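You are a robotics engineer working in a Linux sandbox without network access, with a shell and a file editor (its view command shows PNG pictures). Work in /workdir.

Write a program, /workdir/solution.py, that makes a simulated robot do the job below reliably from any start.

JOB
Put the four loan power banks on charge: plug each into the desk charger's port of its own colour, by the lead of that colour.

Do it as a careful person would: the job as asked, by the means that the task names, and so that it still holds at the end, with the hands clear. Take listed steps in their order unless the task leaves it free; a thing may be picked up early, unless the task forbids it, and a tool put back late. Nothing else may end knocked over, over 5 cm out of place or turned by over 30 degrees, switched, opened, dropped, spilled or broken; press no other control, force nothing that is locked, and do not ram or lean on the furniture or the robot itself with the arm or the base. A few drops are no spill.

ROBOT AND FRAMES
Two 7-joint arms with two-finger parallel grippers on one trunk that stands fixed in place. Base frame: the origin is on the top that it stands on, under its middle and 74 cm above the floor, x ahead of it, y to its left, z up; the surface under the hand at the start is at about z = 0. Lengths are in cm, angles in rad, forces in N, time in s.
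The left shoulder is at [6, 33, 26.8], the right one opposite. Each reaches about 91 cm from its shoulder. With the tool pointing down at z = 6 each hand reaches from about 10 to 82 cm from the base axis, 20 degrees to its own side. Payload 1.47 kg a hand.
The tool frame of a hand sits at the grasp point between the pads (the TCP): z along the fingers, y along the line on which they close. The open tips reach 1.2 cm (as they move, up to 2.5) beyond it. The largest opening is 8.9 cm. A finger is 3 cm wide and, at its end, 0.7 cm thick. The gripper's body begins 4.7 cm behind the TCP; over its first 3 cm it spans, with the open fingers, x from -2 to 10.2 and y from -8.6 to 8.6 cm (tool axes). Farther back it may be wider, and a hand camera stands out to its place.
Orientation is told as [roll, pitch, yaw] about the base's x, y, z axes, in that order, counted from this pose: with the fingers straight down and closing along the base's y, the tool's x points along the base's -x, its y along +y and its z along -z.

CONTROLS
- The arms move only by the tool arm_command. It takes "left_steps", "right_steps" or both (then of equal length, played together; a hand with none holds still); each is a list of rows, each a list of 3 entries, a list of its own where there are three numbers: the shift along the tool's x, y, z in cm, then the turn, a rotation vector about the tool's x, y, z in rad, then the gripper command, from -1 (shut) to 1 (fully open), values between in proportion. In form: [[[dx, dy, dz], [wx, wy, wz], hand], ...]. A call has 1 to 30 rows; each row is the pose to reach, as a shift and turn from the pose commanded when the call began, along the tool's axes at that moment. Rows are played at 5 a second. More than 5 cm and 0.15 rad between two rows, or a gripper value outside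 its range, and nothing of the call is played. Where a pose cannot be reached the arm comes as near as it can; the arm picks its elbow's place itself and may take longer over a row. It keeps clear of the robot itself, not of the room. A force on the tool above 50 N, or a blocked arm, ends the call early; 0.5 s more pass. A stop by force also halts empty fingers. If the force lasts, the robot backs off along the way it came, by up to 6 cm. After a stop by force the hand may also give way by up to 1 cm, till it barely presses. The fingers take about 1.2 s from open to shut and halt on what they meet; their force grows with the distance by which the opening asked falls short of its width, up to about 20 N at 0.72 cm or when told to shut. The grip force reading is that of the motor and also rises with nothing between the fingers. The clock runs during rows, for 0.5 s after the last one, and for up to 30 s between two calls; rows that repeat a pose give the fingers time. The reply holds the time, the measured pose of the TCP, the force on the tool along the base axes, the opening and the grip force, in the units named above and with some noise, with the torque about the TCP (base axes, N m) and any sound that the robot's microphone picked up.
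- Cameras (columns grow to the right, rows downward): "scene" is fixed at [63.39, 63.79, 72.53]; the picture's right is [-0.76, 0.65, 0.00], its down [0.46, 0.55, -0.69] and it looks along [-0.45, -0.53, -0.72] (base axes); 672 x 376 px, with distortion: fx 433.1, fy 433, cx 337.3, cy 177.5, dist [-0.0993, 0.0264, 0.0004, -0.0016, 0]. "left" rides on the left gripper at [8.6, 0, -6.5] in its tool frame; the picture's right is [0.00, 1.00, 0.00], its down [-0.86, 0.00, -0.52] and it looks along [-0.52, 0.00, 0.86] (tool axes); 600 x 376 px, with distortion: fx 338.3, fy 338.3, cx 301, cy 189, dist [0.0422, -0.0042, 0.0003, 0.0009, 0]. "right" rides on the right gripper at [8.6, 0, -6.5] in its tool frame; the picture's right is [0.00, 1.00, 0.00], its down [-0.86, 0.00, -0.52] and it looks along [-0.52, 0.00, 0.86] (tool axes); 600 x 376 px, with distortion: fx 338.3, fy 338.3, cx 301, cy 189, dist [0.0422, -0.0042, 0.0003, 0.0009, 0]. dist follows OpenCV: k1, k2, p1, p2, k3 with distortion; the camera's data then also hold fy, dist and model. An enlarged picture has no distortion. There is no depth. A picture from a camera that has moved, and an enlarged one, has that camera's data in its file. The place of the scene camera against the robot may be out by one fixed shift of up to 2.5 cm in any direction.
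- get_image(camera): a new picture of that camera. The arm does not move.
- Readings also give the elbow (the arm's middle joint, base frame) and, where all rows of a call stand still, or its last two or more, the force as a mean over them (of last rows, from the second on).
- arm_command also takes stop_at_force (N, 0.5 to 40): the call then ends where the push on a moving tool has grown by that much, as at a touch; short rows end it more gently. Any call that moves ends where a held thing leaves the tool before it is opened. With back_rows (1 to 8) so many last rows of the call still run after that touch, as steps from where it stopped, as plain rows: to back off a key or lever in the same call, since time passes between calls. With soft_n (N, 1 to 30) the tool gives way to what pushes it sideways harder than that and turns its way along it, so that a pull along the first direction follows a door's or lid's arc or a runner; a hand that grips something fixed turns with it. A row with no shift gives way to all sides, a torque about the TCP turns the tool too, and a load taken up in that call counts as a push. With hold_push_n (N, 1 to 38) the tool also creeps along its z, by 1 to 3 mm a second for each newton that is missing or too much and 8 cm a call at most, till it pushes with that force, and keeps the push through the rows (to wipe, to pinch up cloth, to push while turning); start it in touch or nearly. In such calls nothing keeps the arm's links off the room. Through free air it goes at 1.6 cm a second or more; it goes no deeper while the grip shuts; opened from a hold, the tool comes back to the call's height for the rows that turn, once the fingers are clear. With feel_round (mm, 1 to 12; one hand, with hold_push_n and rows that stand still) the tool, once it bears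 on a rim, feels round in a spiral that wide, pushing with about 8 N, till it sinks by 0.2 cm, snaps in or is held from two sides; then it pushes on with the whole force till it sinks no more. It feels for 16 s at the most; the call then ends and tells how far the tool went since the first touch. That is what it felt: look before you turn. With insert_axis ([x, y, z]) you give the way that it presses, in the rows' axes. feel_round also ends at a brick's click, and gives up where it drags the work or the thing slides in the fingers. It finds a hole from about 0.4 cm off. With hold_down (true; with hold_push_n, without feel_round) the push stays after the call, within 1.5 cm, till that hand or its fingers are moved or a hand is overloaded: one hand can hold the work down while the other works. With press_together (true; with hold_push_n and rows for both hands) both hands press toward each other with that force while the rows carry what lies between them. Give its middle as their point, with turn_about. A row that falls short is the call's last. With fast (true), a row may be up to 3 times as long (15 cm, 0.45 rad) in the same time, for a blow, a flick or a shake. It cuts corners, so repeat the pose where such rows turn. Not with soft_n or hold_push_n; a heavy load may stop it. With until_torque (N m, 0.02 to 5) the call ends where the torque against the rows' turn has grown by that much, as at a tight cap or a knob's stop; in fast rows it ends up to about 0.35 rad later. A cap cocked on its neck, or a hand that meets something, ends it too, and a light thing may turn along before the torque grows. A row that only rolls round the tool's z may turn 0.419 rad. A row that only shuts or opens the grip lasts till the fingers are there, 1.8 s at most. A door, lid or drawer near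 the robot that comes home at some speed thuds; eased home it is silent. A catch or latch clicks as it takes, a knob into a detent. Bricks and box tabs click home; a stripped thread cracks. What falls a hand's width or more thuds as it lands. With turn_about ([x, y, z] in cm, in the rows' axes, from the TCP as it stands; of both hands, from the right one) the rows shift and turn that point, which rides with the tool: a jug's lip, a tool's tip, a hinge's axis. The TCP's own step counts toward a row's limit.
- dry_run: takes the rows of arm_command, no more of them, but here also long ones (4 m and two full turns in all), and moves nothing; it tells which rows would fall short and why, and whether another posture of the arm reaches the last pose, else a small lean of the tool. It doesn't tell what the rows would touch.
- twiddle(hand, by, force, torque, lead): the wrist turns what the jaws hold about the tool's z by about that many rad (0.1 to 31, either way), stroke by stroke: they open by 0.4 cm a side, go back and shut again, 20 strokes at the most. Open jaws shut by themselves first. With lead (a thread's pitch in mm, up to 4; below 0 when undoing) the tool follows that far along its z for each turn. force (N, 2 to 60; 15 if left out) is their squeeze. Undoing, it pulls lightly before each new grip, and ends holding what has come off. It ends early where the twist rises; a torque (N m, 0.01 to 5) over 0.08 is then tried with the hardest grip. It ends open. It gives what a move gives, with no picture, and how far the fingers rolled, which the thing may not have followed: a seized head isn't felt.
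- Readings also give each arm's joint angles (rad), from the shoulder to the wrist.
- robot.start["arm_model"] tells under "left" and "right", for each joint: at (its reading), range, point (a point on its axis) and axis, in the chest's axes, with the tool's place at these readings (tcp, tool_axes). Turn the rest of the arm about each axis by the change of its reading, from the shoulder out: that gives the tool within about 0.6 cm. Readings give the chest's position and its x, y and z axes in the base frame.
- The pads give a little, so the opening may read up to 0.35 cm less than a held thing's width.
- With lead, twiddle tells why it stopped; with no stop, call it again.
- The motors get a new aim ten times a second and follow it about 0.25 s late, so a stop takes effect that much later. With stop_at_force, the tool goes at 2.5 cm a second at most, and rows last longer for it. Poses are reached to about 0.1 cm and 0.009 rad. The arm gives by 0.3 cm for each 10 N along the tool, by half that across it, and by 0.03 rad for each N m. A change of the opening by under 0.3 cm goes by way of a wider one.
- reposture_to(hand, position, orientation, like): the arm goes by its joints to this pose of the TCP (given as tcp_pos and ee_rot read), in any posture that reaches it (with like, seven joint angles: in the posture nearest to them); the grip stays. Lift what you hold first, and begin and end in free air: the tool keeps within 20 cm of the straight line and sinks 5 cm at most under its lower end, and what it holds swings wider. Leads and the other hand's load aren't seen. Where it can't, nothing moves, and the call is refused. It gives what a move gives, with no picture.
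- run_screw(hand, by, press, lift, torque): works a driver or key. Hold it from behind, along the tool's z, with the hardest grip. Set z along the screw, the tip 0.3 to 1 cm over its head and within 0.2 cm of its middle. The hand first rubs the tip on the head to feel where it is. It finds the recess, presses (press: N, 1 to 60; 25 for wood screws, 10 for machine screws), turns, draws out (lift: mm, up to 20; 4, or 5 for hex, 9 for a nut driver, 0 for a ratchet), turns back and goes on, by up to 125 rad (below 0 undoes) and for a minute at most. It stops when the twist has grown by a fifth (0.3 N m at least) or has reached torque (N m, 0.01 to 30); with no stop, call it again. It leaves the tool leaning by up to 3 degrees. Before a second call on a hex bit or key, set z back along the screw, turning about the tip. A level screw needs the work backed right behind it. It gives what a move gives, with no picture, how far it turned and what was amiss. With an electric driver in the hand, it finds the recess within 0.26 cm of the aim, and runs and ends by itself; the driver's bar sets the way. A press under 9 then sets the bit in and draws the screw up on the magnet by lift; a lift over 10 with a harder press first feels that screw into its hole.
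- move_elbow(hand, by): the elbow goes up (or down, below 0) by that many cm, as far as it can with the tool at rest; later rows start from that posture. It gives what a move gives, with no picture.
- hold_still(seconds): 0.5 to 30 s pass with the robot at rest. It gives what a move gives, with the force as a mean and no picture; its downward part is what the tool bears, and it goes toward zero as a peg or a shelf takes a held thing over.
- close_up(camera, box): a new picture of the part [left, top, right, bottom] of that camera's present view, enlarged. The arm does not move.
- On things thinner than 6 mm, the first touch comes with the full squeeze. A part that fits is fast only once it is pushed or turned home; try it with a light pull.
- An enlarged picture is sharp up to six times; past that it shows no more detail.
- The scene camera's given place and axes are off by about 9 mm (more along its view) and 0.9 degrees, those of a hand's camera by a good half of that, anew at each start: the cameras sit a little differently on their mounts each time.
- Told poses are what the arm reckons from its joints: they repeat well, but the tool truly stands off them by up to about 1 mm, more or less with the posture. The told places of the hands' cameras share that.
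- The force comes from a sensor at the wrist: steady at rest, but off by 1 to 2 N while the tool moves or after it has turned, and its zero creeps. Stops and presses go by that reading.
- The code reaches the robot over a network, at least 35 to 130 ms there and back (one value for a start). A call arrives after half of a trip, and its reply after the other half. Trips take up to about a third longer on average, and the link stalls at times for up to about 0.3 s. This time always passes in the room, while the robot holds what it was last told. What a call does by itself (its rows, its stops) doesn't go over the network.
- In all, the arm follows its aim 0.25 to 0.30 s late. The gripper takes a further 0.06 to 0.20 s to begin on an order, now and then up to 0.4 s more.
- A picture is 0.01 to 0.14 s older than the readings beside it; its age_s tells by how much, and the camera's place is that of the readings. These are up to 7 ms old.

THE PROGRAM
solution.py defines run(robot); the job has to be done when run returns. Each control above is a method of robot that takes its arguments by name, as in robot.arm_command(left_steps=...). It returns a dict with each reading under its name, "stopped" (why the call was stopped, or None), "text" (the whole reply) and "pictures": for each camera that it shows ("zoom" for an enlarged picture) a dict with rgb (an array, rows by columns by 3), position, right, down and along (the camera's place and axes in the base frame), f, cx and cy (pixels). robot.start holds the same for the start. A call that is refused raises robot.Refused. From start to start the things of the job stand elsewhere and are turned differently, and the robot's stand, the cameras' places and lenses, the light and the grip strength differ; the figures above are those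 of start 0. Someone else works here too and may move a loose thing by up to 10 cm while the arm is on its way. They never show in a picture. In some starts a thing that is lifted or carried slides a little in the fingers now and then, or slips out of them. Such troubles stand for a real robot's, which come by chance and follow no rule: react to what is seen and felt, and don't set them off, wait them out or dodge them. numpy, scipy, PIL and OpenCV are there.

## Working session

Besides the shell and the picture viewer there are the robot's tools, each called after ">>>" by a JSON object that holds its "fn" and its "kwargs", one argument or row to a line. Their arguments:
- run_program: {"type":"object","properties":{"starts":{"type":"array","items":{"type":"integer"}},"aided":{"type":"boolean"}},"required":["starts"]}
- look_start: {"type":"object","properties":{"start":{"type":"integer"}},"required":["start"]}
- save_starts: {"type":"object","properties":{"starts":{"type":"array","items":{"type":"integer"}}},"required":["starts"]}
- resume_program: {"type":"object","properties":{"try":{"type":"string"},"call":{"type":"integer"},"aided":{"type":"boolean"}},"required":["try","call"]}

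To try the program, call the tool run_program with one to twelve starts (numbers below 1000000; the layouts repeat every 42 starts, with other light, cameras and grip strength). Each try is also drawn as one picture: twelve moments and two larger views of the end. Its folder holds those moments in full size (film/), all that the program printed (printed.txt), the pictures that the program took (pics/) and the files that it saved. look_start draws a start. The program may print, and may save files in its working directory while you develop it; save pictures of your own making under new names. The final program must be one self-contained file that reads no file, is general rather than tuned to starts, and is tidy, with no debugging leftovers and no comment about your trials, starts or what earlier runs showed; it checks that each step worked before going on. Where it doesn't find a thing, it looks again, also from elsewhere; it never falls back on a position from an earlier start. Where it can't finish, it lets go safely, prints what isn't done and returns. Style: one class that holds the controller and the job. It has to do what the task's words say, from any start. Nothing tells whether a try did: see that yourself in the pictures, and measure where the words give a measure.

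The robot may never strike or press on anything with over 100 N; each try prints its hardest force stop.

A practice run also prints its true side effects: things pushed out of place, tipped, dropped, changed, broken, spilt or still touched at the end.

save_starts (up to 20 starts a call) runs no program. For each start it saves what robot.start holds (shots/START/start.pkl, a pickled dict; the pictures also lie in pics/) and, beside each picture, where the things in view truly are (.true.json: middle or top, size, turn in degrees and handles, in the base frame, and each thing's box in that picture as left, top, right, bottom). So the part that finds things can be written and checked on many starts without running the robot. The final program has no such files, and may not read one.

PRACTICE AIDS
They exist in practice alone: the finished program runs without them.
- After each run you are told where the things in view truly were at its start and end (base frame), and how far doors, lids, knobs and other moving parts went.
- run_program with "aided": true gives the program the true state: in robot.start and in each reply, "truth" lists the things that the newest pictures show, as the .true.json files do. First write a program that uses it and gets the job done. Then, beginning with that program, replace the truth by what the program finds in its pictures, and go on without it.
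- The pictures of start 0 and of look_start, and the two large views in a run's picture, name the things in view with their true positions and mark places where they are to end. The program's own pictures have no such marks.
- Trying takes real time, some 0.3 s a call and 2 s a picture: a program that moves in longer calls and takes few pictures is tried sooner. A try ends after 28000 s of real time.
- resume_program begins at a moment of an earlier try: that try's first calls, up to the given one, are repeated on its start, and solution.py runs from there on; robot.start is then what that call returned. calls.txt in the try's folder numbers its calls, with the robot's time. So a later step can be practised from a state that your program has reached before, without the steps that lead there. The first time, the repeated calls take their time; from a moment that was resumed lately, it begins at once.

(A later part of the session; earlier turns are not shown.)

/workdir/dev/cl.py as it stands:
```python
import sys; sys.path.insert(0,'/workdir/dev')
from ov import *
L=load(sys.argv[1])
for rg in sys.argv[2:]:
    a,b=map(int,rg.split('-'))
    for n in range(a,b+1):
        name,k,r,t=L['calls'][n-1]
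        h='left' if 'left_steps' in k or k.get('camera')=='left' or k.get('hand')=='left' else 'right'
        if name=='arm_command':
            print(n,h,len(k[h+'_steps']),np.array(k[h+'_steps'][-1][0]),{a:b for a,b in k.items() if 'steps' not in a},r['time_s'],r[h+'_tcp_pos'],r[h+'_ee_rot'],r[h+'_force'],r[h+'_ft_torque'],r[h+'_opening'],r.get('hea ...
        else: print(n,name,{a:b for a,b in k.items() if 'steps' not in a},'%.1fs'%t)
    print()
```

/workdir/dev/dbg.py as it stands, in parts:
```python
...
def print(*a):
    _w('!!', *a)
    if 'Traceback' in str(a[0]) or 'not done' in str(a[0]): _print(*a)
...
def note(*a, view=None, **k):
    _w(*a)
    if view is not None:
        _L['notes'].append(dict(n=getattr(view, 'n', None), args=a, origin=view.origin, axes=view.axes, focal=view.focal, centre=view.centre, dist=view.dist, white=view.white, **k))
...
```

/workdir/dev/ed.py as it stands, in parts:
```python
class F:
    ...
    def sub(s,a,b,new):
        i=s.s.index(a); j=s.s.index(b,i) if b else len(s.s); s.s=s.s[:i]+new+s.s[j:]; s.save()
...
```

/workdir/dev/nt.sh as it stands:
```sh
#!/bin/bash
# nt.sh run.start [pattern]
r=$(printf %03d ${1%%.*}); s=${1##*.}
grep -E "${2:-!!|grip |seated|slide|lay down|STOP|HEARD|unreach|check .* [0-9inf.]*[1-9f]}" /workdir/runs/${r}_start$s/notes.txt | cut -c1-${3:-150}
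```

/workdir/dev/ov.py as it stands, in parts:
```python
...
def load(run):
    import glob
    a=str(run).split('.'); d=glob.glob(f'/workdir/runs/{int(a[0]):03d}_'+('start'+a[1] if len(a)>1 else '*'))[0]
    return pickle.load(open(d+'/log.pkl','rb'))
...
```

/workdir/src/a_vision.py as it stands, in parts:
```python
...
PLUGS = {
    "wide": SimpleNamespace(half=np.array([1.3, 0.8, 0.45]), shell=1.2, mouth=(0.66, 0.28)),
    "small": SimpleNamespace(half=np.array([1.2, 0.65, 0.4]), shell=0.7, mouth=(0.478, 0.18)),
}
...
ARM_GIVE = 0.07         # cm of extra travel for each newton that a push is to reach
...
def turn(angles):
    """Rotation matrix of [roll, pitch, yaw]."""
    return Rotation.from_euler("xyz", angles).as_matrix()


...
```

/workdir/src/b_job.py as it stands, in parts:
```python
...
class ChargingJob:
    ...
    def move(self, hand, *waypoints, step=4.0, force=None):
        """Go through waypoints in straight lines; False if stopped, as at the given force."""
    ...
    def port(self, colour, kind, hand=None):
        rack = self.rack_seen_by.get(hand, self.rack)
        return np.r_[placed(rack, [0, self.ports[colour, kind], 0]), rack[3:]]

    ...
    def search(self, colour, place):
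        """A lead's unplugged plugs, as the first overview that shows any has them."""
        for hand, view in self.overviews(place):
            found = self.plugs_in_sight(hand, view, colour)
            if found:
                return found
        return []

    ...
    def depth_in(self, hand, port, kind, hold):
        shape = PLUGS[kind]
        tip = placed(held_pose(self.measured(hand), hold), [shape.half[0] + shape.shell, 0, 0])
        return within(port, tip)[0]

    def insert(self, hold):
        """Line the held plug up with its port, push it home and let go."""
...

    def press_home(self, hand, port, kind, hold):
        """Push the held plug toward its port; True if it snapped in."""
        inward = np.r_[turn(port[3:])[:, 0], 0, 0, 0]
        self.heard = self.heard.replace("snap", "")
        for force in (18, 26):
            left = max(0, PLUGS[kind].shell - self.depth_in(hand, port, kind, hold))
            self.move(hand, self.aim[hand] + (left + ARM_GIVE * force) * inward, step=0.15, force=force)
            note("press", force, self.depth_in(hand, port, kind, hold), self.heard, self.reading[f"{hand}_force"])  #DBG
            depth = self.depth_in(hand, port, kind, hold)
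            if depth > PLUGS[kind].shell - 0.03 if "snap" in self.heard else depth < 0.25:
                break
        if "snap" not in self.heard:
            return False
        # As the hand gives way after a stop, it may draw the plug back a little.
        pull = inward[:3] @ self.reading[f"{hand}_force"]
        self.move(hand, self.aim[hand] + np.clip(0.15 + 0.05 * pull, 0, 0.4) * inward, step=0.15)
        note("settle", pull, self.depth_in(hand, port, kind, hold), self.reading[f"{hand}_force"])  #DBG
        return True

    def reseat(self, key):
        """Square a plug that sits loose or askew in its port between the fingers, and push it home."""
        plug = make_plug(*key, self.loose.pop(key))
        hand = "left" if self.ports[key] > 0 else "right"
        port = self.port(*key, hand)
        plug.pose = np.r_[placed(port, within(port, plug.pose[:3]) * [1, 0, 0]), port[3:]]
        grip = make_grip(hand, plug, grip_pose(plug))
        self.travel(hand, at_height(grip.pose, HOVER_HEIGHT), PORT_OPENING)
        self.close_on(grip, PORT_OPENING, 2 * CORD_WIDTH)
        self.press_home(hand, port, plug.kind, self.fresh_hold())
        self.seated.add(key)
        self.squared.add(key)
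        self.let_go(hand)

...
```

```bash
cd /workdir && cat > /tmp/p2.py <<'E'
import re,glob,numpy as np
rows=[]
for f in sorted(glob.glob('/workdir/runs/0[23][1-8]_*/notes.txt')):
    press=[];seat={}
    for l in open(f):
        m=re.search(r'press (\d+) (\S+) (.*?)\[(.*)\]',l)
        if m: press.append((int(m[1]),float(m[2]),m[3].strip(),eval(m[4])))
        m=re.search(r'seated (\w+) (\w+)',l)
        if m: seat[m[1],m[2]]=press[-2:] if press[-1][0]==26 else press[-1:]
        m=re.search(r'check (\w+) (\w+) (\S+) \[\s*(\S+)',l)
        if m and (m[1],m[2]) in seat: rows.append((float(m[4]),f.split('/')[3],m[1],m[2],seat.pop((m[1],m[2]))))
rows.sort()
for r in rows:
    if len(r[4])==2 and r[4][0][3][0]>2: print(r)
two=[r[0] for r in rows if len(r[4])==2]; print(len(two),np.percentile(two,[0,5,50,95]))
E
python3 /tmp/p2.py; python3 dev/cl.py 38.421 330-345 | cut -c1-330
```

```text
(-0.285, '021_start4', 'blue', 'wide', [(18, 1.084, '', (2.6, -2.1, -3.5)), (26, 1.276, 'snap', (-0.7, 0.2, -0.2))])
(0.0, '027_start771204', 'yellow', 'wide', [(18, 1.074, 'snap', (4.2, 1.5, -2.7)), (26, 1.367, 'snap', (-23.6, -6.7, 6.5))])
(0.012, '037_start449', 'red', 'wide', [(18, 1.026, '', (2.9, 1.4, -2.1)), (26, 1.257, 'snap', (-0.1, 0.5, -3.3))])
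(0.015, '021_start14', 'yellow', 'wide', [(18, 1.142, '', (2.7, 0.2, -1.6)), (26, 1.406, 'snap', (-1.6, -0.5, 0.2))])
(0.016, '022_start59', 'yellow', 'wide', [(18, 1.055, 'snap', (4.8, 1.9, -3.1)), (26, 1.179, 'snap', (0.3, 1.2, -3.5))])
(0.016, '027_start95530', 'green', 'wide', [(18, 1.032, '', (2.6, 0.1, -1.5)), (26, 1.353, 'snap', (0.5, -0.3, -1.0))])
(0.017, '025_start165', 'yellow', 'wide', [(18, 0.804, 'snap', (3.9, -0.9, -2.1)), (26, 1.184, 'snap', (1.5, 0.5, -2.0))])
(0.018, '021_start4', 'red', 'wide', [(18, 1.164, 'snap', (4.6, -1.6, -3.0)), (26, 1.229, 'snap', (-0.7, 0.3, -0.4))])
(0.018, '038_start355', 'green', 'wide', [(18, 1.086, '', (3.3, 2.2, -3.3)), (26, 1.418, 'snap', (-21.8, -7.3, 5.7))])
(0.02, '024_start93', 'red', 'wide', [(18, 1.088, 'snap', (3.6, -1.3, -2.9)), (26, 1.275, 'snap', (0.3, -0.7, -3.2))])
(0.021, '024_start105', 'yellow', 'wide', [(18, 1.126, 'snap', (4.3, 2.7, -2.8)), (26, 1.185, 'snap', (-1.1, -0.9, -0.1))])
(0.022, '025_start141', 'yellow', 'wide', [(18, 0.787, '', (3.5, 2.1, -2.0)), (26, 1.02, 'snap', (0.3, 0.7, 0.0))])
(0.024, '025_start128', 'yellow', 'wide', [(18, 1.11, 'snap', (5.4, 2.2, -3.4)), (26, 1.224, 'snap', (-0.6, -0.2, -0.2))])
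(0.025, '025_start136', 'red', 'wide', [(18, 1.0, '', (2.5, -0.3, -1.3)), (26, 1.221, 'snap', (0.6, 0.2, -1.1))])
(0.026, '024_start95', 'yellow', 'wide', [(18, 1.161, 'snap', (3.6, 3.0, -3.2)), (26, 1.252, 'snap', (-1.5, 0.2, -0.1))])
(0.026, '025_start159', 'yellow', 'wide', [(18, 1.151, 'snap', (5.1, 2.8, -3.4)), (26, 1.229, 'snap', (-0.7, -0.6, -0.1))])
(0.028, '024_start46', 'blue', 'wide', [(18, 1.14, 'snap', (3.9, -2.3, -2.9)), (26, 1.303, 'snap', (-0.3, 0.1, -0.5))])
(0.028, '025_start148', 'green', 'wide', [(18, 1.006, '', (4.2, 1.0, -3.1)), (26, 1.2, 'snap', (-1.0, -0.4, -1.1))])
(0.029, '038_start357', 'green', 'wide', [(18, 1.025, '', (2.8, 0.9, -4.0)), (26, 1.259, 'snap', (-0.6, -0.8, -0.3))])
(0.031, '023_start72', 'blue', 'small', [(18, 0.49, '', (4.4, -2.3, -5.0)), (26, 0.898, 'snap', (-23.0, 8.2, 5.1))])
(0.032, '023_start79', 'yellow', 'wide', [(18, 1.05, '', (2.9, 2.1, -1.6)), (26, 1.25, 'snap', (-1.4, 0.1, -0.1))])
(0.035, '021_start10', 'yellow', 'small', [(18, 0.393, '', (2.8, 0.4, -1.4)), (26, 0.719, 'snap', (-0.6, -1.1, -0.5))])
(0.035, '021_start10', 'yellow', 'wide', [(18, 0.902, '', (2.8, 0.4, -1.5)), (26, 1.195, 'snap', (-0.7, -1.3, 0.3))])
(0.035, '027_start286647', 'yellow', 'wide', [(18, 1.144, 'snap', (4.8, 1.3, -4.0)), (26, 1.259, 'snap', (-1.0, -0.3, -0.7))])
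(0.035, '038_start357', 'yellow', 'wide', [(18, 1.096, '', (2.1, 2.2, -2.3)), (26, 1.29, 'snap', (-1.6, -0.4, 0.4))])
(0.036, '024_start46', 'blue', 'small', [(18, 0.411, '', (2.7, -0.5, -1.8)), (26, 0.834, 'snap', (-1.0, 0.2, -0.5))])
(0.036, '037_start360', 'blue', 'wide', [(18, 0.981, '', (3.3, -1.2, -2.4)), (26, 1.236, 'snap', (-0.8, 0.8, -0.2))])
(0.036, '038_start375', 'yellow', 'wide', [(18, 1.028, '', (3.2, 1.0, -2.8)), (26, 1.197, 'snap', (-0.7, -0.6, -0.5))])
(0.038, '021_start15', 'red', 'wide', [(18, 1.168, 'snap', (3.7, -1.8, -2.5)), (26, 1.231, 'snap', (-0.5, 0.2, 0.0))])
(0.038, '027_start530071', 'blue', 'wide', [(18, 1.138, 'snap', (4.0, -3.0, -3.5)), (26, 1.256, 'snap', (-1.5, -0.1, -0.8))])
(0.039, '027_start48302', 'yellow', 'small', [(18, 0.454, '', (2.8, 1.7, -1.9)), (26, 0.772, 'snap', (-0.1, -0.3, 0.2))])
(0.04, '022_start60', 'yellow', 'wide', [(18, 1.137, 'snap', (3.5, 1.5, -2.8)), (26, 1.263, 'snap', (-0.8, 0.4, 0.5))])
(0.04, '024_start105', 'green', 'wide', [(18, 1.062, '', (2.8, 1.8, -3.9)), (26, 1.299, 'snap', (-0.8, -0.3, -1.1))])
(0.045, '038_start439', 'green', 'wide', [(18, 1.017, '', (2.3, -1.3, -0.5)), (26, 1.276, 'snap', (-0.1, -0.3, -0.9))])
(0.047, '021_start24', 'blue', 'wide', [(18, 1.074, 'snap', (4.0, -1.5, -2.7)), (26, 1.198, 'snap', (-0.7, 0.5, 0.3))])
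(0.05, '021_start10', 'green', 'wide', [(18, 0.914, '', (2.3, 1.0, -1.6)), (26, 1.192, 'snap', (-0.5, -0.7, -1.2))])
(0.059, '023_start82', 'blue', 'wide', [(18, 1.161, 'snap', (3.5, -1.3, -1.5)), (26, 1.311, 'snap', (-22.9, 7.9, 6.0))])
(0.069, '021_start15', 'green', 'wide', [(18, 1.115, 'snap', (3.6, -1.6, -2.8)), (26, 1.28, 'snap', (-0.9, 0.1, 0.7))])
87 [-0.285   0.0078  0.031   0.05  ]
330 left 20 [ 24.056 -10.158  -3.785] {} 441.1 [36.89, -15.01, 6.34] [0.0, -0.022, -0.002] [-1.5, -1.1, 0.4] [0.15, -0.23, 0.0] 1.6   14.1s
331 close_up {'camera': 'left', 'box': [187, 179, 409, 318]} 1.4s
332 left 3 [-1.439 -0.025 -0.029] {} 442.5 [38.28, -14.99, 6.49] [0.0, -0.033, -0.002] [-1.4, -1.1, 0.4] [0.16, -0.2, 0.0] 1.6   2.3s
333 close_up {'camera': 'left', 'box': [247, 287, 347, 350]} 0.8s
334 left 2 [-0.589 -0.03  -0.034] {} 443.7 [38.86, -15.1, 6.6] [0.0, -0.033, -0.002] [-1.2, -1.0, 0.6] [0.14, -0.18, 0.0] 1.6   1.7s
335 left 20 [-2.783 -0.     0.089] {'stop_at_force': 18} 447.7 [40.38, -15.14, 6.39] [0.006, -0.026, -0.007] [3.7, -2.6, -3.4] [-0.08, 0.05, -0.07] 1.6 snap stopped in row 17 (left hand): the force on the tool changed 8.9s
336 left 4 [-0.335 -0.     0.011] {} 449.2 [40.38, -15.13, 6.41] [0.002, -0.023, -0.005] [-1.7, -1.6, -4.3] [-0.06, 0.13, -0.05] 1.6   2.6s
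337 left 2 [0. 0. 0.] {} 451.5 [40.39, -15.12, 6.4] [0.002, -0.021, -0.005] [-0.1, 0.0, 0.0] [0.01, -0.02, 0.0] 2.4   2.0s
338 left 7 [ 0.029 -0.    -9.442] {} 453.5 [40.19, -15.09, 16.06] [0.002, -0.03, -0.005] [0.2, 0.3, -0.2] [-0.04, 0.04, 0.0] 2.4   2.1s
339 reposture_to {'hand': 'left', 'position': [43.553852500425705, -6.986351920669261, 29.215012469003113], 'orientation': [0.0, 0.3999999999999999, 0.25], 'like': [0.8167586936619025, -0.3, -0.0, 2.2, -0.0, 1.2, -2.074833959927891]} 1.6s
340 left 2 [-0.02   0.061 -0.003] {} 456.4 [43.54, -7.01, 29.25] [0.0, 0.398, 0.252] [0.4, 0.4, -0.4] [-0.05, 0.07, 0.01] 0.4   0.8s
341 close_up {'camera': 'left', 'box': [449, 175, 549, 238]} 0.9s
342 close_up {'camera': 'left', 'box': [275, 130, 378, 194]} 0.7s
343 close_up {'camera': 'left', 'box': [364, 154, 464, 217]} 0.7s
344 close_up {'camera': 'left', 'box': [241, 121, 345, 186]} 0.7s
345 reposture_to {'hand': 'left', 'position': [43.578450455138565, 14.01363367315018, 29.215012469003113], 'orientation': [0.0, 0.3999999999999999, 0.25], 'like': [0.4678356928105876, -0.3, -0.0, 2.2, -0.0, 1.2, -2.4237569607792055]} 2.1s
```

```bash
cd /workdir && PYTHONPATH=dev python3 - <<'E'
from ed import *
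B.sub('''    def press_home(''','''    def reseat(''','''    def press_home(self, hand, port, kind, hold):
        """Push the held plug toward its port, harder if it binds; True if it snapped in."""
        shell, inward = PLUGS[kind].shell, turn(port[3:])[:, 0]
        self.heard = self.heard.replace("snap", "")
        for force in (18, 26):
            way = max(0, shell - self.depth_in(hand, port, kind, hold)) + ARM_GIVE * force
            self.move(hand, self.aim[hand] + np.r_[way * inward, 0, 0, 0], step=0.15, force=force)
            note("press", force, self.depth_in(hand, port, kind, hold), self.heard, self.reading[f"{hand}_force"])  #DBG
            depth = self.depth_in(hand, port, kind, hold)
            binds = depth < shell - 0.03 or inward @ self.reading[f"{hand}_force"] > 2
            if not binds if "snap" in self.heard else depth < 0.25:
                break
        return "snap" in self.heard

''')
E
grep -n -A18 "def press_home" src/b_job.py; grep -n "def reseat" src/b_job.py; dev/nt.sh 38.355 "yellow small|press" | sed -n 1,60p
```

```text
882:    def press_home(self, hand, port, kind, hold):
883-        """Push the held plug toward its port, harder if it binds; True if it snapped in."""
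884-        shell, inward = PLUGS[kind].shell, turn(port[3:])[:, 0]
885-        self.heard = self.heard.replace("snap", "")
886-        for force in (18, 26):
887-            way = max(0, shell - self.depth_in(hand, port, kind, hold)) + ARM_GIVE * force
888-            self.move(hand, self.aim[hand] + np.r_[way * inward, 0, 0, 0], step=0.15, force=force)
889-            note("press", force, self.depth_in(hand, port, kind, hold), self.heard, self.reading[f"{hand}_force"])  #DBG
890-            depth = self.depth_in(hand, port, kind, hold)
891-            binds = depth < shell - 0.03 or inward @ self.reading[f"{hand}_force"] > 2
892-            if not binds if "snap" in self.heard else depth < 0.25:
893-                break
894-        return "snap" in self.heard
895-
896-    def reseat(self, key):
897-        """Square a plug that sits loose or askew in its port between the fingers, and push it home."""
898-        plug = make_plug(*key, self.loose.pop(key))
899-        hand = "left" if self.ports[key] > 0 else "right"
900-        port = self.port(*key, hand)
896:    def reseat(self, key):
[75 76s] press 18 0.882 snap [1.1, -0.3, -4.1]
[101 108s] press 18 1.253 snap [0.6, -0.6, -3.3]
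[110 122s] hover yellow small right [27.786 -1.577  2.62   0.     0.    -1.813] 0.85 True 0.0
[119 128s] inspect yellow small [27.552 -2.481  0.283 -0.026  0.014 -1.815] 0.021
[119 128s] inspect yellow small [27.552 -2.481  0.283 -0.026  0.014 -1.815] 0.021
[119 128s] inspect yellow small [27.552 -2.481  0.283 -0.026  0.014 -1.815] 0.021
[121 131s] hover yellow small right [27.758 -1.656  2.62   0.     0.    -1.815] 0.85 True 0.0
[127 142s] hold yellow small [ 0.961  0.088 -2.198  0.035] [0.109 0.088 0.109 0.021]
[129 144s] port yellow small [-0.    0.05 -0.01  0.    0.    0.  ]
[131 148s] press 18 0.103  [-1.7, 0.3, -0.7]
[134 151s] hold yellow small [ 0.958  0.062 -2.197  0.042] [ 0.    -0.026  0.001  0.008]
[136 152s] port yellow small [ 0.   -0.02  0.01  0.    0.    0.  ]
[138 156s] press 18 0.152  [-2.0, -2.0, 0.0]
[141 159s] hold yellow small [ 0.906  0.068 -2.172  0.054] [0.    0.007 0.023 0.012]
[143 160s] port yellow small [ 0.   -0.01  0.01  0.    0.    0.  ]
[145 164s] press 18 0.043  [-1.3, -0.1, -0.5]
[148 167s] hold yellow small [ 0.963  0.052 -2.238  0.046] [ 0.    -0.016 -0.062 -0.008]
[150 168s] port yellow small [ 0.    0.   -0.02  0.    0.    0.  ]
[152 173s] press 18 0.099  [-1.9, 0.4, -0.1]
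[155 175s] hold yellow small [ 0.964  0.055 -2.224  0.027] [ 0.     0.003  0.014 -0.019]
[157 177s] port yellow small [-0.    0.02  0.02  0.    0.    0.  ]
[159 181s] press 18 0.086  [-0.8, -0.2, 0.4]
[162 184s] hold yellow small [ 0.977  0.036 -2.246  0.016] [ 0.    -0.02  -0.022 -0.011]
[164 185s] port yellow small [-0.    0.02  0.01  0.    0.    0.  ]
[166 190s] press 18 0.78 snap [-1.9, -0.6, -0.7]
[167 191s] seated yellow small right (-0.13, 0.1) [ 0.081 -0.085 -0.024]
[195 223s] press 18 0.811  [-0.5, 0.8, -2.1]
[196 227s] press 26 1.372 snap [1.1, 1.0, -3.5]
[254 305s] press 18 1.086  [3.3, 2.2, -3.3]
[255 309s] press 26 1.418 snap [-21.8, -7.3, 5.7]
[281 340s] press 18 0.734 snap [0.5, 0.9, -3.0]
[340 432s] press 18 0.731 snap [-1.1, -0.1, -0.3]
[366 464s] press 18 1.264 snap [0.4, -0.6, -2.4]
[380 474s] check yellow small 0.0 [ 0.03   0.091  0.011 -0.017  0.   ] 0.023
[380 474s] check yellow small 0.0 [ 0.03   0.091  0.011 -0.017  0.   ] 0.023
```

```bash
cd /workdir && cat > /tmp/z2.py <<'E'
import sys; sys.path.insert(0,'/workdir/dev')
from ov import *
for run,lo,hi in (('38.355',126,168),('38.357',120,172)):
    L=load(run)
    for n,(name,k,r,t) in enumerate(L['calls'],1):
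        if lo<=n<=hi and name=='arm_command':
            for T in r.get('truth',[]):
                if T['name']=='small yellow plug': print(n,T['centre'],T['yaw'],T.get('tilt'),r['right_tcp_pos'],r['right_ee_rot'],r['left_tcp_pos'],'stop' in str(k))
E
python3 /tmp/z2.py; dev/nt.sh 38.355 calib 250; dev/nt.sh 38.357 "calib" 250;  dev/nt.sh 38.357 "(hold|port) yellow small|press" | sed -n 1,22p; python3 dev/ov.py 38.355 "(hold|port) yellow small" v/t.png 4 0.55
```

```text
126 [38.5, 24.6, 4.2] -90.0 91 [37.22, 24.57, 6.35] [0.0, -0.016, 0.002] [30.0, 43.99, 32.01] False
128 [39.9, 24.4, 4.1] -90.0 92 [38.51, 24.44, 6.27] [-0.002, -0.03, 0.0] [30.0, 43.99, 32.01] False
130 [40.5, 24.5, 4.2] -90.0 92 [39.15, 24.53, 6.33] [-0.002, -0.03, 0.0] [30.0, 43.99, 32.01] False
131 [41.0, 24.7, 4.2] -90.0 91 [39.68, 24.65, 6.34] [0.0, -0.023, 0.009] [30.0, 43.99, 32.01] True
132 [40.6, 24.6, 4.2] -90.0 91 [39.25, 24.59, 6.36] [-0.002, -0.035, 0.003] [30.0, 43.99, 32.01] False
133 [38.4, 24.5, 4.2] -90.0 91 [37.09, 24.51, 6.34] [-0.002, -0.035, 0.003] [30.0, 43.99, 32.01] False
135 [40.0, 24.6, 4.2] -90.0 92 [38.67, 24.57, 6.34] [-0.002, -0.044, 0.003] [30.0, 43.99, 32.01] False
137 [40.5, 24.6, 4.2] -90.0 92 [39.13, 24.58, 6.32] [-0.002, -0.044, 0.003] [30.0, 43.99, 32.01] False
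138 [41.0, 24.5, 4.2] -90.0 91 [39.71, 24.54, 6.31] [-0.007, -0.033, 0.007] [30.0, 43.99, 32.01] True
139 [40.6, 24.6, 4.3] -90.0 92 [39.24, 24.56, 6.38] [0.002, -0.042, 0.005] [30.0, 43.98, 32.01] False
140 [38.4, 24.5, 4.1] -90.0 92 [37.05, 24.51, 6.27] [0.002, -0.042, -0.002] [30.0, 43.99, 32.01] False
142 [40.0, 24.5, 4.1] -90.0 92 [38.63, 24.5, 6.2] [0.002, -0.051, -0.002] [30.0, 43.99, 32.01] False
144 [40.6, 24.6, 4.5] -90.0 92 [39.21, 24.58, 6.55] [0.002, -0.051, -0.002] [30.0, 43.99, 32.01] False
145 [41.0, 24.6, 4.4] -90.0 92 [39.63, 24.62, 6.53] [0.0, -0.044, 0.007] [30.0, 43.99, 32.01] True
146 [40.7, 24.5, 4.5] -90.0 92 [39.3, 24.52, 6.62] [0.0, -0.053, -0.002] [30.0, 43.99, 32.01] False
147 [38.3, 24.5, 4.2] -90.0 92 [36.95, 24.53, 6.28] [0.0, -0.053, -0.002] [30.0, 43.99, 32.01] False
149 [39.9, 24.5, 4.3] -90.0 92 [38.56, 24.52, 6.38] [-0.002, -0.047, 0.004] [30.0, 43.99, 32.01] False
151 [40.5, 24.5, 4.1] -90.0 92 [39.14, 24.54, 6.19] [-0.002, -0.047, 0.004] [30.0, 43.99, 32.01] False
152 [41.0, 24.6, 4.1] -90.0 92 [39.64, 24.61, 6.22] [0.0, -0.038, 0.011] [30.0, 43.99, 32.01] True
153 [40.6, 24.6, 4.1] -90.0 93 [39.23, 24.55, 6.2] [0.0, -0.047, 0.002] [30.0, 43.99, 32.01] False
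154 [38.4, 24.5, 4.2] -90.0 93 [37.0, 24.52, 6.35] [0.0, -0.047, 0.002] [30.0, 43.99, 32.01] False
156 [39.9, 24.5, 4.2] -90.0 92 [38.59, 24.51, 6.34] [0.0, -0.029, 0.002] [30.0, 43.99, 32.01] False
158 [40.6, 24.7, 4.3] -90.0 92 [39.26, 24.65, 6.47] [0.0, -0.029, 0.002] [30.0, 43.99, 32.01] False
159 [41.0, 25.0, 4.1] -89.0 91 [39.7, 24.98, 6.28] [-0.003, -0.005, 0.014] [30.0, 43.99, 32.01] True
160 [40.5, 25.0, 4.1] -89.0 91 [39.26, 24.98, 6.25] [-0.003, -0.005, 0.014] [30.0, 43.99, 32.01] False
161 [38.4, 24.8, 4.1] -89.0 92 [37.08, 24.79, 6.27] [-0.005, -0.016, 0.014] [30.0, 43.99, 32.01] False
163 [39.9, 24.7, 4.2] -90.0 91 [38.67, 24.72, 6.36] [-0.003, -0.007, 0.003] [30.0, 43.99, 32.01] False
165 [40.5, 24.6, 4.3] -90.0 91 [39.22, 24.54, 6.48] [-0.005, -0.005, 0.005] [29.99, 43.99, 32.01] False
166 [41.6, 24.5, 4.2] -90.0 90 [40.39, 24.52, 6.4] [-0.005, 0.0, 0.004] [30.0, 43.99, 32.01] True
167 [41.6, 24.5, 4.2] -90.0 90 [40.38, 24.5, 6.39] [0.002, -0.005, 0.005] [30.0, 43.99, 32.01] False
168 [41.6, 24.5, 4.2] -90.0 90 [40.49, 24.59, 6.46] [0.002, -0.005, 0.005] [30.0, 43.99, 32.01] False
121 [34.1, 3.8, 0.4] 149.0 90 [34.69, 4.84, 11.03] [-0.002, -0.002, -2.11] [29.96, 44.02, 31.97] False
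123 [34.1, 3.8, 0.4] 149.0 90 [34.67, 4.9, 16.03] [-0.002, -0.002, -2.11] [29.97, 44.01, 31.98] False
126 [34.1, 3.8, 0.4] 149.0 90 [34.71, 4.87, 4.42] [0.003, 0.0, -2.11] [29.97, 44.01, 31.97] False
127 [34.1, 3.8, 0.4] 149.0 90 [34.7, 4.89, 2.64] [0.003, 0.0, -2.11] [29.97, 44.01, 31.97] True
128 [34.1, 3.9, 0.4] 149.0 90 [34.7, 4.89, 2.63] [0.004, 0.0, -2.101] [29.97, 44.01, 31.98] False
129 [38.4, 24.7, 4.1] -90.0 91 [37.27, 24.62, 6.42] [0.002, -0.012, 0.0] [29.96, 44.02, 31.97] False
131 [39.9, 24.5, 4.2] -90.0 91 [38.73, 24.47, 6.53] [0.004, -0.021, 0.0] [29.97, 44.01, 31.98] False
133 [40.6, 24.6, 4.3] -90.0 92 [39.36, 24.51, 6.63] [0.0, -0.026, 0.007] [29.97, 44.01, 31.98] False
134 [41.1, 24.5, 4.2] -90.0 90 [39.91, 24.49, 6.56] [-0.007, -0.016, 0.009] [29.96, 44.01, 31.97] True
135 [40.6, 24.5, 4.4] -90.0 91 [39.38, 24.5, 6.74] [-0.003, -0.028, -0.002] [29.97, 44.01, 31.97] False
136 [38.5, 24.5, 4.3] -90.0 91 [37.29, 24.51, 6.6] [-0.005, -0.028, 0.0] [29.96, 44.01, 31.97] False
138 [40.1, 24.5, 4.2] -90.0 93 [38.82, 24.48, 6.49] [0.004, -0.058, 0.004] [29.97, 44.01, 31.97] False
140 [40.6, 24.5, 4.3] -90.0 92 [39.35, 24.46, 6.6] [0.004, -0.058, 0.004] [29.97, 44.01, 31.98] False
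141 [41.0, 24.5, 4.2] -90.0 91 [39.81, 24.49, 6.53] [-0.003, -0.05, 0.005] [29.96, 44.01, 31.97] True
142 [40.7, 24.5, 4.3] -90.0 91 [39.46, 24.48, 6.64] [0.0, -0.059, 0.005] [29.97, 44.01, 31.97] False
143 [38.4, 24.5, 4.1] -90.0 91 [37.11, 24.48, 6.43] [-0.001, -0.059, 0.005] [29.96, 44.01, 31.98] False
145 [40.0, 24.5, 4.2] -90.0 92 [38.69, 24.49, 6.5] [0.002, -0.068, -0.003] [29.97, 44.01, 31.98] False
147 [40.6, 24.5, 4.4] -90.0 92 [39.29, 24.44, 6.73] [0.002, -0.068, -0.005] [29.96, 44.01, 31.98] False
148 [41.0, 24.6, 4.4] -90.0 92 [39.73, 24.57, 6.76] [-0.003, -0.061, 0.007] [29.97, 44.01, 31.97] True
149 [40.7, 24.5, 4.5] -90.0 92 [39.38, 24.47, 6.75] [0.0, -0.074, 0.002] [29.97, 44.01, 31.97] False
150 [38.3, 24.5, 4.2] -90.0 92 [37.0, 24.49, 6.5] [0.0, -0.074, 0.002] [29.96, 44.01, 31.97] False
152 [40.0, 24.5, 4.2] -90.0 92 [38.72, 24.49, 6.51] [-0.002, -0.065, 0.002] [29.97, 44.01, 31.98] False
154 [40.6, 24.6, 4.1] -90.0 92 [39.29, 24.54, 6.44] [-0.002, -0.065, 0.002] [29.96, 44.01, 31.98] False
155 [41.0, 24.7, 4.1] -90.0 91 [39.75, 24.64, 6.41] [-0.006, -0.054, 0.01] [29.97, 44.01, 31.97] True
156 [40.6, 24.6, 4.1] -90.0 93 [39.37, 24.53, 6.42] [-0.004, -0.063, 0.002] [29.97, 44.01, 31.98] False
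157 [38.2, 24.5, 4.3] -90.0 93 [36.95, 24.42, 6.62] [-0.003, -0.061, 0.002] [29.97, 44.01, 31.98] False
159 [40.0, 24.6, 4.3] -90.0 92 [38.74, 24.51, 6.61] [0.002, -0.04, 0.002] [29.97, 44.01, 31.98] False
161 [40.6, 24.6, 4.4] -90.0 92 [39.35, 24.59, 6.69] [0.002, -0.04, 0.002] [29.96, 44.01, 31.97] False
162 [41.0, 24.7, 4.4] -90.0 91 [39.8, 24.69, 6.71] [-0.005, -0.03, 0.007] [29.97, 44.01, 31.97] True
163 [40.6, 24.7, 4.4] -90.0 92 [39.36, 24.64, 6.7] [-0.002, -0.042, 0.002] [29.96, 44.01, 31.98] False
164 [38.4, 24.6, 4.3] -90.0 92 [37.19, 24.51, 6.63] [-0.002, -0.042, 0.002] [29.96, 44.01, 31.97] False
166 [40.0, 24.6, 4.2] -90.0 92 [38.74, 24.54, 6.53] [-0.002, -0.049, 0.002] [29.97, 44.01, 31.98] False
168 [40.5, 24.4, 4.3] -90.0 92 [39.29, 24.36, 6.64] [-0.002, -0.049, 0.002] [29.96, 44.01, 31.98] False
169 [41.6, 24.5, 4.2] -90.0 89 [40.49, 24.48, 6.6] [-0.008, -0.028, 0.005] [29.97, 44.01, 31.98] True
170 [41.6, 24.5, 4.2] -90.0 89 [40.49, 24.48, 6.6] [-0.008, -0.028, 0.005] [29.97, 44.01, 31.98] False
171 [41.6, 24.5, 4.2] -90.0 90 [40.49, 24.48, 6.59] [-0.008, -0.028, 0.005] [29.96, 44.01, 31.98] False
172 [41.6, 24.5, 4.2] -90.0 90 [41.25, 24.35, 16.04] [0.005, -0.044, -0.004] [29.97, 44.01, 31.98] False
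[15 18s] calibrated right [0.333 0.946 0.435 0.    0.002 0.005] [42.498 10.071  4.154  0.     0.     0.001] [ 0.005 -0.024]
[39 42s] calibrated left [ 0.064 -0.023  0.128 -0.01   0.005 -0.006] [42.486 10.045  4.204  0.     0.     0.003] [-0.    -0.008]
[15 15s] calibrated right [ 0.13  -0.558 -1.087 -0.    -0.     0.007] [42.473 10.025  4.187  0.     0.     0.001] [ 0.072 -0.104]
[41 38s] calibrated left [ 0.634 -0.766 -0.285 -0.009 -0.002  0.007] [42.433 10.037  4.212  0.     0.     0.004] [ 0.085 -0.097]
[78 72s] press 18 0.868 snap [1.5, 0.1, -4.2]
[104 104s] press 18 1.264 snap [-0.7, -0.6, 0.0]
[130 136s] hold yellow small [ 0.788  0.078 -2.384  0.026] [-0.101  0.078 -0.117  0.017]
[132 137s] port yellow small [-0.    0.05  0.02  0.    0.    0.  ]
[134 142s] press 18 0.174  [-2.5, -0.9, -2.2]
[137 144s] hold yellow small [ 0.714  0.104 -2.259  0.059] [0.    0.026 0.122 0.034]
[139 145s] port yellow small [ 0.   -0.01  0.04  0.    0.    0.  ]
[141 149s] press 18 0.074  [-1.5, -0.6, 0.1]
[144 152s] hold yellow small [ 0.74   0.075 -2.306  0.07 ] [ 0.    -0.029 -0.045  0.01 ]
[146 153s] port yellow small [ 0.    0.   -0.03  0.    0.    0.  ]
[148 157s] press 18 0.047  [-1.7, 0.1, 0.2]
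[151 160s] hold yellow small [ 0.792  0.088 -2.376  0.063] [ 0.     0.013 -0.066 -0.007]
[153 161s] port yellow small [-0.    0.02  0.03  0.    0.    0.  ]
[155 165s] press 18 0.107  [-2.4, 0.0, 0.1]
[158 168s] hold yellow small [ 0.785  0.094 -2.381  0.041] [ 0.     0.007 -0.006 -0.022]
[160 169s] port yellow small [-0.    0.02  0.    0.    0.    0.  ]
[162 173s] press 18 0.094  [-2.0, -0.7, 0.3]
[165 176s] hold yellow small [ 0.791  0.075 -2.334  0.046] [ 0.    -0.02   0.048  0.005]
[167 177s] port yellow small [ 0.   -0.05 -0.02  0.    0.    0.  ]
[169 182s] press 18 0.784 snap [-15.9, -5.1, 4.1]
[210 242s] press 18 1.096  [2.1, 2.2, -2.3]
[211 246s] press 26 1.29 snap [-1.6, -0.4, 0.4]
12
```

View /workdir/v/t.png

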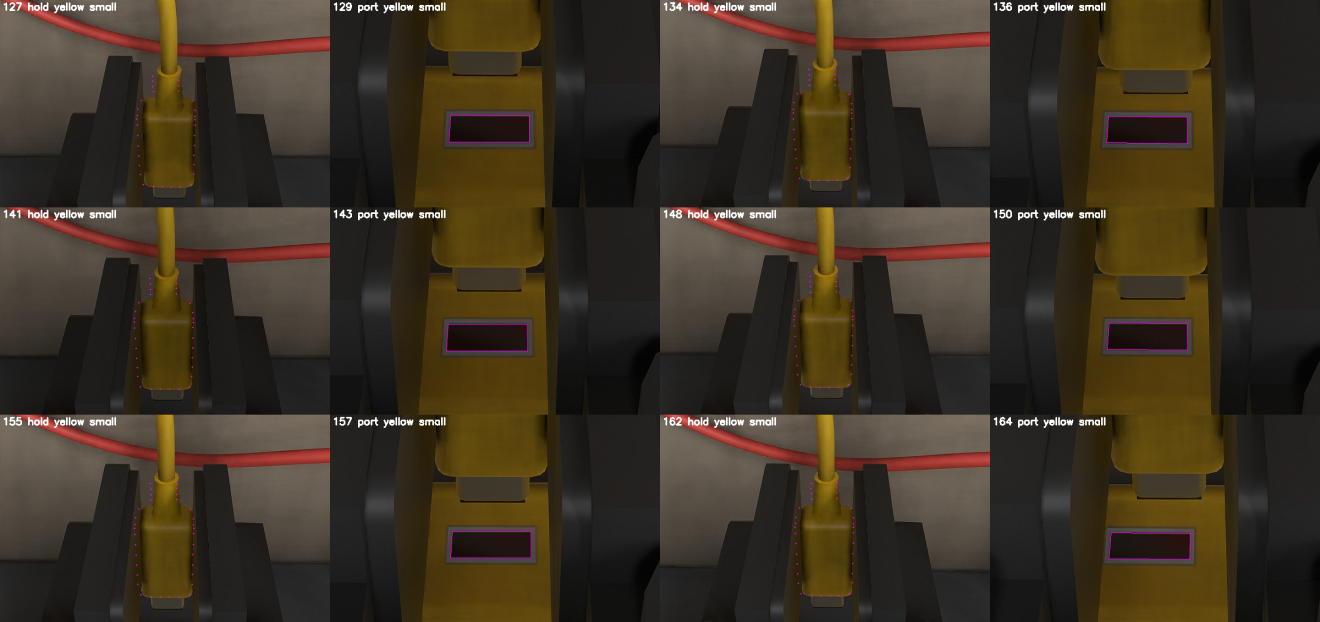

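```bash
cd /workdir && cat > /tmp/p3.py <<'E'
import sys,glob,pickle; sys.path.insert(0,'/workdir/dev')
import numpy as np
rows=[]
for d in sorted(glob.glob('/workdir/runs/0[23][2-8]_*/log.pkl')):
    L=pickle.load(open(d,'rb')); cur=[]
    for N in L['notes']:
        a=N['args']
        if a[0]=='hover': cur=[]
        if a[0]=='port' : cur.append(N['n'])
        if a[0]=='seated' and cur:
            hand=a[3]
            seat=L['calls'][N['n']][2]   # after opening
            ready=[np.array(L['calls'][n][2][f'{hand}_tcp_pos']) for n in cur]
            rows.append((d.split('/')[3],a[1],a[2],hand,len(cur),np.array(L['calls'][N['n']-1][2][f'{hand}_tcp_pos']),ready))
            cur=[]
pickle.dump(rows,open('/tmp/ins.pkl','wb'))
E
python3 /tmp/p3.py; cat > /tmp/p4.py <<'E'
import pickle,numpy as np
np.set_printoptions(precision=2,suppress=True,linewidth=200)
R=pickle.load(open('/tmp/ins.pkl','rb')); print(len(R))
S={'left':1,'right':-1}
for kind in ('small','wide'):
  for hand in S:
    for lo,hi in ((-5,10),(10,20),(20,30),(30,40),(40,50),(50,70)):
        r=[x for x in R if x[2]==kind and x[3]==hand and lo<=33-S[hand]*x[5][1]<hi]
        if r:
            dy=np.array([-S[hand]*(x[6][0][1]-x[5][1]) for x in r]); dz=np.array([x[6][0][2]-x[5][2] for x in r])
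            print(kind,hand,lo,hi,len(r),'retries',[x[4] for x in r if x[4]>1],'dy %.3f %.3f dz %.3f %.3f'%(dy.mean(),dy.std(),dz.mean(),dz.std()))
for x in R:
    if x[4]>1: print(x[:5],round(33-S[x[3]]*x[5][1]),np.array([-S[x[3]]*(r[1]-x[5][1]) for r in x[6]]),np.array([r[2]-x[5][2] for r in x[6]]))
E
python3 /tmp/p4.py
```

```text
0
```

```bash
cd /workdir && cat dev/dbg.py; ls runs/*/log.pkl | wc -l
```

```text
# ---- development wrapper
import pickle as _pk, time as _tm, traceback as _tb
np.set_printoptions(precision=3, suppress=True, linewidth=200)
_L = dict(n=0, t=0, notes=[], calls=[], f=None)
_print = print
def print(*a):
    _w('!!', *a)
    if 'Traceback' in str(a[0]) or 'not done' in str(a[0]): _print(*a)
def _w(*a):
    if _L['f'] is None: _L['f'] = open('notes.txt', 'w')
    _print(f"[{_L['n']} {_L['t']:.0f}s]", *[round(float(x), 3) if isinstance(x, (float, np.floating)) else x for x in a], file=_L['f'], flush=True)
def note(*a, view=None, **k):
    _w(*a)
    if view is not None:
        _L['notes'].append(dict(n=getattr(view, 'n', None), args=a, origin=view.origin, axes=view.axes, focal=view.focal, centre=view.centre, dist=view.dist, white=view.white, **k))
_mv = make_view
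def make_view(picture, mount, white):
    v = _mv(picture, mount, white); v.n = picture.get('n', 0); v.white = white
    return v
class _Rob:
    def __init__(s, r): s._r = r; s.start = r.start; s.Refused = r.Refused
    def __getattr__(s, name):
        def call(**k):
            t = _tm.time(); r = getattr(s._r, name)(**k); _L['n'] += 1; _L['t'] = r.get('time_s', _L['t'])
            pics = {}
            for c, p in r.get('pictures', {}).items():
                p['n'] = _L['n']; pics[c] = dict(p, rgb=cv2.imencode('.jpg', p['rgb'][..., ::-1], [1, 97, cv2.IMWRITE_JPEG_SAMPLING_FACTOR, cv2.IMWRITE_JPEG_SAMPLING_FACTOR_444])[1])
            _L['calls'].append((name, k, dict(r, pictures=pics), _tm.time() - t))
            if r.get('heard') and r['heard'] != 'snap': _w('HEARD', r['heard'])
            if r.get('stopped') and 'as much as was asked' not in r['stopped']: _w('STOP', r['stopped'])
            return r
        return call
def run(robot):
    t = _tm.time(); c = _tm.process_time()
    try:
        job = ChargingJob(_Rob(robot))
        if 'tweak' in globals(): tweak(job)
        job.run()
        _print('seated', len(job.seated), 'real %.0f cpu %.0f' % (_tm.time() - t, _tm.process_time() - c))
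    except Exception:
        print(_tb.format_exc())
    finally:
        _pk.dump(dict(notes=_L['notes'], calls=_L['calls']), open('log.pkl', 'wb'))
134
```

```bash
cd /workdir && cat > /tmp/p3.py <<'E'
import sys,glob,pickle,re
import numpy as np
rows=[]
for d in sorted(glob.glob('/workdir/runs/0[234][0-9]_*/log.pkl')):
    if int(d.split('/')[3][:3])<22: continue
    L=pickle.load(open(d,'rb')); cur=[]
    for l in open(d.replace('log.pkl','notes.txt')):
        m=re.match(r'\[(\d+) \d+s\] (.*)',l)
        if not m: continue
        n=int(m[1]); a=m[2].split()
        if a[0]=='hover': cur=[]
        if a[0]=='port' and a[1]!='match': cur.append(n)
        if a[0]=='seated' and cur:
            hand=a[3]
            P=lambda n:np.r_[L['calls'][n-1][2][f'{hand}_tcp_pos'],L['calls'][n-1][2][f'{hand}_ee_rot']]
            rows.append((d.split('/')[3],a[1],a[2],hand,len(cur),P(n),[P(k+1) for k in cur],[P(k+2) for k in cur]))
            cur=[]
pickle.dump(rows,open('/tmp/ins.pkl','wb'))
E
python3 /tmp/p3.py; python3 /tmp/p4.py
```

```text
634
small left -5 10 66 retries [2] dy -0.002 0.042 dz 0.095 0.064
small left 10 20 21 retries [] dy 0.004 0.044 dz 0.092 0.051
small left 20 30 4 retries [2] dy -0.042 0.043 dz 0.138 0.138
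small left 30 40 15 retries [] dy -0.034 0.050 dz 0.061 0.051
small left 40 50 40 retries [2, 2] dy -0.041 0.045 dz 0.055 0.053
small left 50 70 7 retries [] dy -0.076 0.027 dz 0.040 0.046
small right -5 10 57 retries [2] dy 0.007 0.036 dz 0.105 0.043
small right 10 20 38 retries [2, 2] dy 0.010 0.044 dz 0.102 0.076
small right 20 30 2 retries [] dy 0.045 0.025 dz 0.125 0.015
small right 30 40 3 retries [] dy -0.010 0.022 dz 0.040 0.036
small right 40 50 44 retries [2, 4, 2, 2, 2, 2, 2, 4] dy -0.019 0.050 dz 0.070 0.067
small right 50 70 21 retries [2, 2, 6, 6, 2] dy -0.027 0.051 dz 0.037 0.054
wide left 20 30 45 retries [2] dy -0.028 0.045 dz 0.085 0.058
wide left 30 40 98 retries [2] dy -0.043 0.051 dz 0.085 0.052
wide left 40 50 20 retries [] dy -0.057 0.041 dz 0.112 0.062
wide right 20 30 20 retries [2] dy -0.008 0.039 dz 0.077 0.050
wide right 30 40 96 retries [2, 2, 2] dy -0.014 0.049 dz 0.098 0.053
wide right 40 50 37 retries [2, 2] dy -0.038 0.049 dz 0.108 0.059
('022_start59', 'yellow', 'small', 'right', 2) 47 [0.02 0.02] [0.04 0.04]
('022_start61', 'green', 'wide', 'right', 2) 41 [0.   0.08] [0.16 0.13]
('022_start62', 'yellow', 'small', 'right', 4) 48 [ 0.    0.04  0.03 -0.03] [ 0.2   0.19  0.37 -0.09]
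('023_start79', 'yellow', 'small', 'right', 2) 57 [0.07 0.  ] [0.05 0.09]
('024_start113', 'yellow', 'small', 'right', 2) 48 [0.03 0.01] [0.18 0.01]
('024_start118', 'yellow', 'wide', 'left', 2) 28 [-0.01  0.02] [-0.14  0.35]
('024_start118', 'yellow', 'small', 'right', 2) 48 [ 0.01 -0.01] [-0.07  0.  ]
('024_start92', 'red', 'wide', 'right', 2) 35 [-0.03  0.02] [0.13 0.12]
('024_start92', 'yellow', 'small', 'right', 2) 48 [ 0.09 -0.03] [0.14 0.  ]
('025_start118', 'yellow', 'wide', 'right', 2) 38 [0.04 0.07] [0.06 0.1 ]
('025_start118', 'green', 'small', 'right', 2) 10 [0.09 0.05] [0.08 0.07]
('025_start131', 'yellow', 'wide', 'right', 2) 48 [0.06 0.02] [0.04 0.11]
('025_start141', 'yellow', 'small', 'left', 2) 24 [-0.11 -0.02] [ 0.37 -0.01]
('025_start159', 'blue', 'small', 'right', 2) 19 [-0.04 -0.08] [0.16 0.08]
('027_start1003', 'yellow', 'small', 'right', 2) 58 [ 0.   -0.04] [ 0.14 -0.02]
('027_start150223', 'yellow', 'wide', 'right', 2) 33 [-0.05 -0.05] [-0.08  0.13]
('027_start286647', 'blue', 'wide', 'left', 2) 38 [0.09 0.05] [0.1  0.15]
('027_start771204', 'blue', 'small', 'left', 2) 48 [-0.06  0.05] [0.11 0.02]
('027_start864209', 'yellow', 'small', 'right', 2) 48 [ 0.02 -0.05] [-0.03  0.05]
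('037_start345', 'yellow', 'small', 'right', 2) 48 [0.08 0.03] [0.13 0.  ]
('037_start427', 'green', 'wide', 'right', 2) 26 [0.02 0.04] [0.17 0.15]
('037_start449', 'blue', 'small', 'left', 2) 48 [-0.01 -0.1 ] [-0.07  0.08]
('037_start48302', 'red', 'small', 'left', 2) 10 [-0.09 -0.11] [0.04 0.02]
('037_start48302', 'yellow', 'small', 'right', 4) 48 [-0.01 -0.03 -0.02 -0.06] [0.36 0.37 0.61 0.17]
('038_start355', 'yellow', 'small', 'right', 6) 58 [0.03 0.08 0.08 0.04 0.15 0.04] [-0.06 -0.07  0.16 -0.2   0.08  0.09]
('038_start357', 'yellow', 'small', 'right', 6) 57 [ 0.03 -0.02 -0.04  0.06  0.11 -0.12] [ 0.03  0.    0.13 -0.16  0.09  0.04]
('038_start396', 'green', 'small', 'right', 2) 15 [0.13 0.03] [0.1  0.02]
('038_start439', 'yellow', 'small', 'right', 2) 58 [0.   0.03] [0.06 0.03]
```

```bash
cd /workdir && cat > /tmp/p5.py <<'E'
import pickle,numpy as np
np.set_printoptions(precision=2,suppress=True,linewidth=200)
R=pickle.load(open('/tmp/ins.pkl','rb'))
S={'left':1,'right':-1}
T=[]
for x in R:
    for i,r in enumerate(x[6]):
        T.append((x[2]=='small',33-S[x[3]]*x[5][1],-S[x[3]]*(r[1]-x[5][1]),r[2]-x[5][2],i<len(x[6])-1,S[x[3]]))
T=np.array(T,float)
for small in (1,0):
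  for lo,hi in ((-9,20),(20,42),(42,70)):
    t=T[(T[:,0]==small)&(T[:,1]>=lo)&(T[:,1]<hi)]
    a=t[np.abs(t[:,3]-0.08)<0.13]
    e=[-.3,-.125,-.085,-.045,-.005,.035,.075,.3]
    print(small,lo,hi,'dy',[f'{l}:{int(a[(a[:,2]>=l)&(a[:,2]<h),4].sum())}/{((a[:,2]>=l)&(a[:,2]<h)).sum()}' for l,h in zip(e,e[1:])])
    e=[-.3,-.045,.005,.055,.105,.155,.205,.7]
    print('         dz',[f'{l}:{int(t[(t[:,3]>=l)&(t[:,3]<h),4].sum())}/{((t[:,3]>=l)&(t[:,3]<h)).sum()}' for l,h in zip(e,e[1:])])
E
python3 /tmp/p5.py
```

```text
1 -9 20 dy ['-0.3:0/0', '-0.125:1/6', '-0.085:0/18', '-0.045:1/43', '-0.005:0/70', '0.035:0/36', '0.075:2/5']
         dz ['-0.3:0/0', '-0.045:0/6', '0.005:1/28', '0.055:2/89', '0.105:0/45', '0.155:1/8', '0.205:0/10']
1 20 42 dy ['-0.3:0/0', '-0.125:0/3', '-0.085:0/5', '-0.045:0/7', '-0.005:0/6', '0.035:0/3', '0.075:0/0']
         dz ['-0.3:0/0', '-0.045:0/5', '0.005:0/6', '0.055:0/6', '0.105:0/7', '0.155:0/0', '0.205:1/1']
1 42 70 dy ['-0.3:0/3', '-0.125:0/17', '-0.085:1/31', '-0.045:2/31', '-0.005:7/31', '0.035:2/8', '0.075:5/6']
         dz ['-0.3:6/8', '-0.045:2/15', '0.005:3/53', '0.055:3/41', '0.105:5/11', '0.155:4/7', '0.205:4/4']
0 -9 20 dy ['-0.3:0/0', '-0.125:0/0', '-0.085:0/0', '-0.045:0/0', '-0.005:0/0', '0.035:0/0', '0.075:0/0']
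         dz ['-0.3:0/0', '-0.045:0/0', '0.005:0/0', '0.055:0/0', '0.105:0/0', '0.155:0/0', '0.205:0/0']
0 20 42 dy ['-0.3:0/7', '-0.125:0/33', '-0.085:0/56', '-0.045:1/82', '-0.005:2/69', '0.035:1/23', '0.075:1/6']
         dz ['-0.3:2/2', '-0.045:0/14', '0.005:0/48', '0.055:2/103', '0.105:1/81', '0.155:2/28', '0.205:0/5']
0 42 70 dy ['-0.3:0/4', '-0.125:0/5', '-0.085:0/14', '-0.045:0/11', '-0.005:0/6', '0.035:1/1', '0.075:0/0']
         dz ['-0.3:0/0', '-0.045:0/2', '0.005:1/6', '0.055:0/9', '0.105:0/15', '0.155:0/9', '0.205:0/2']
```

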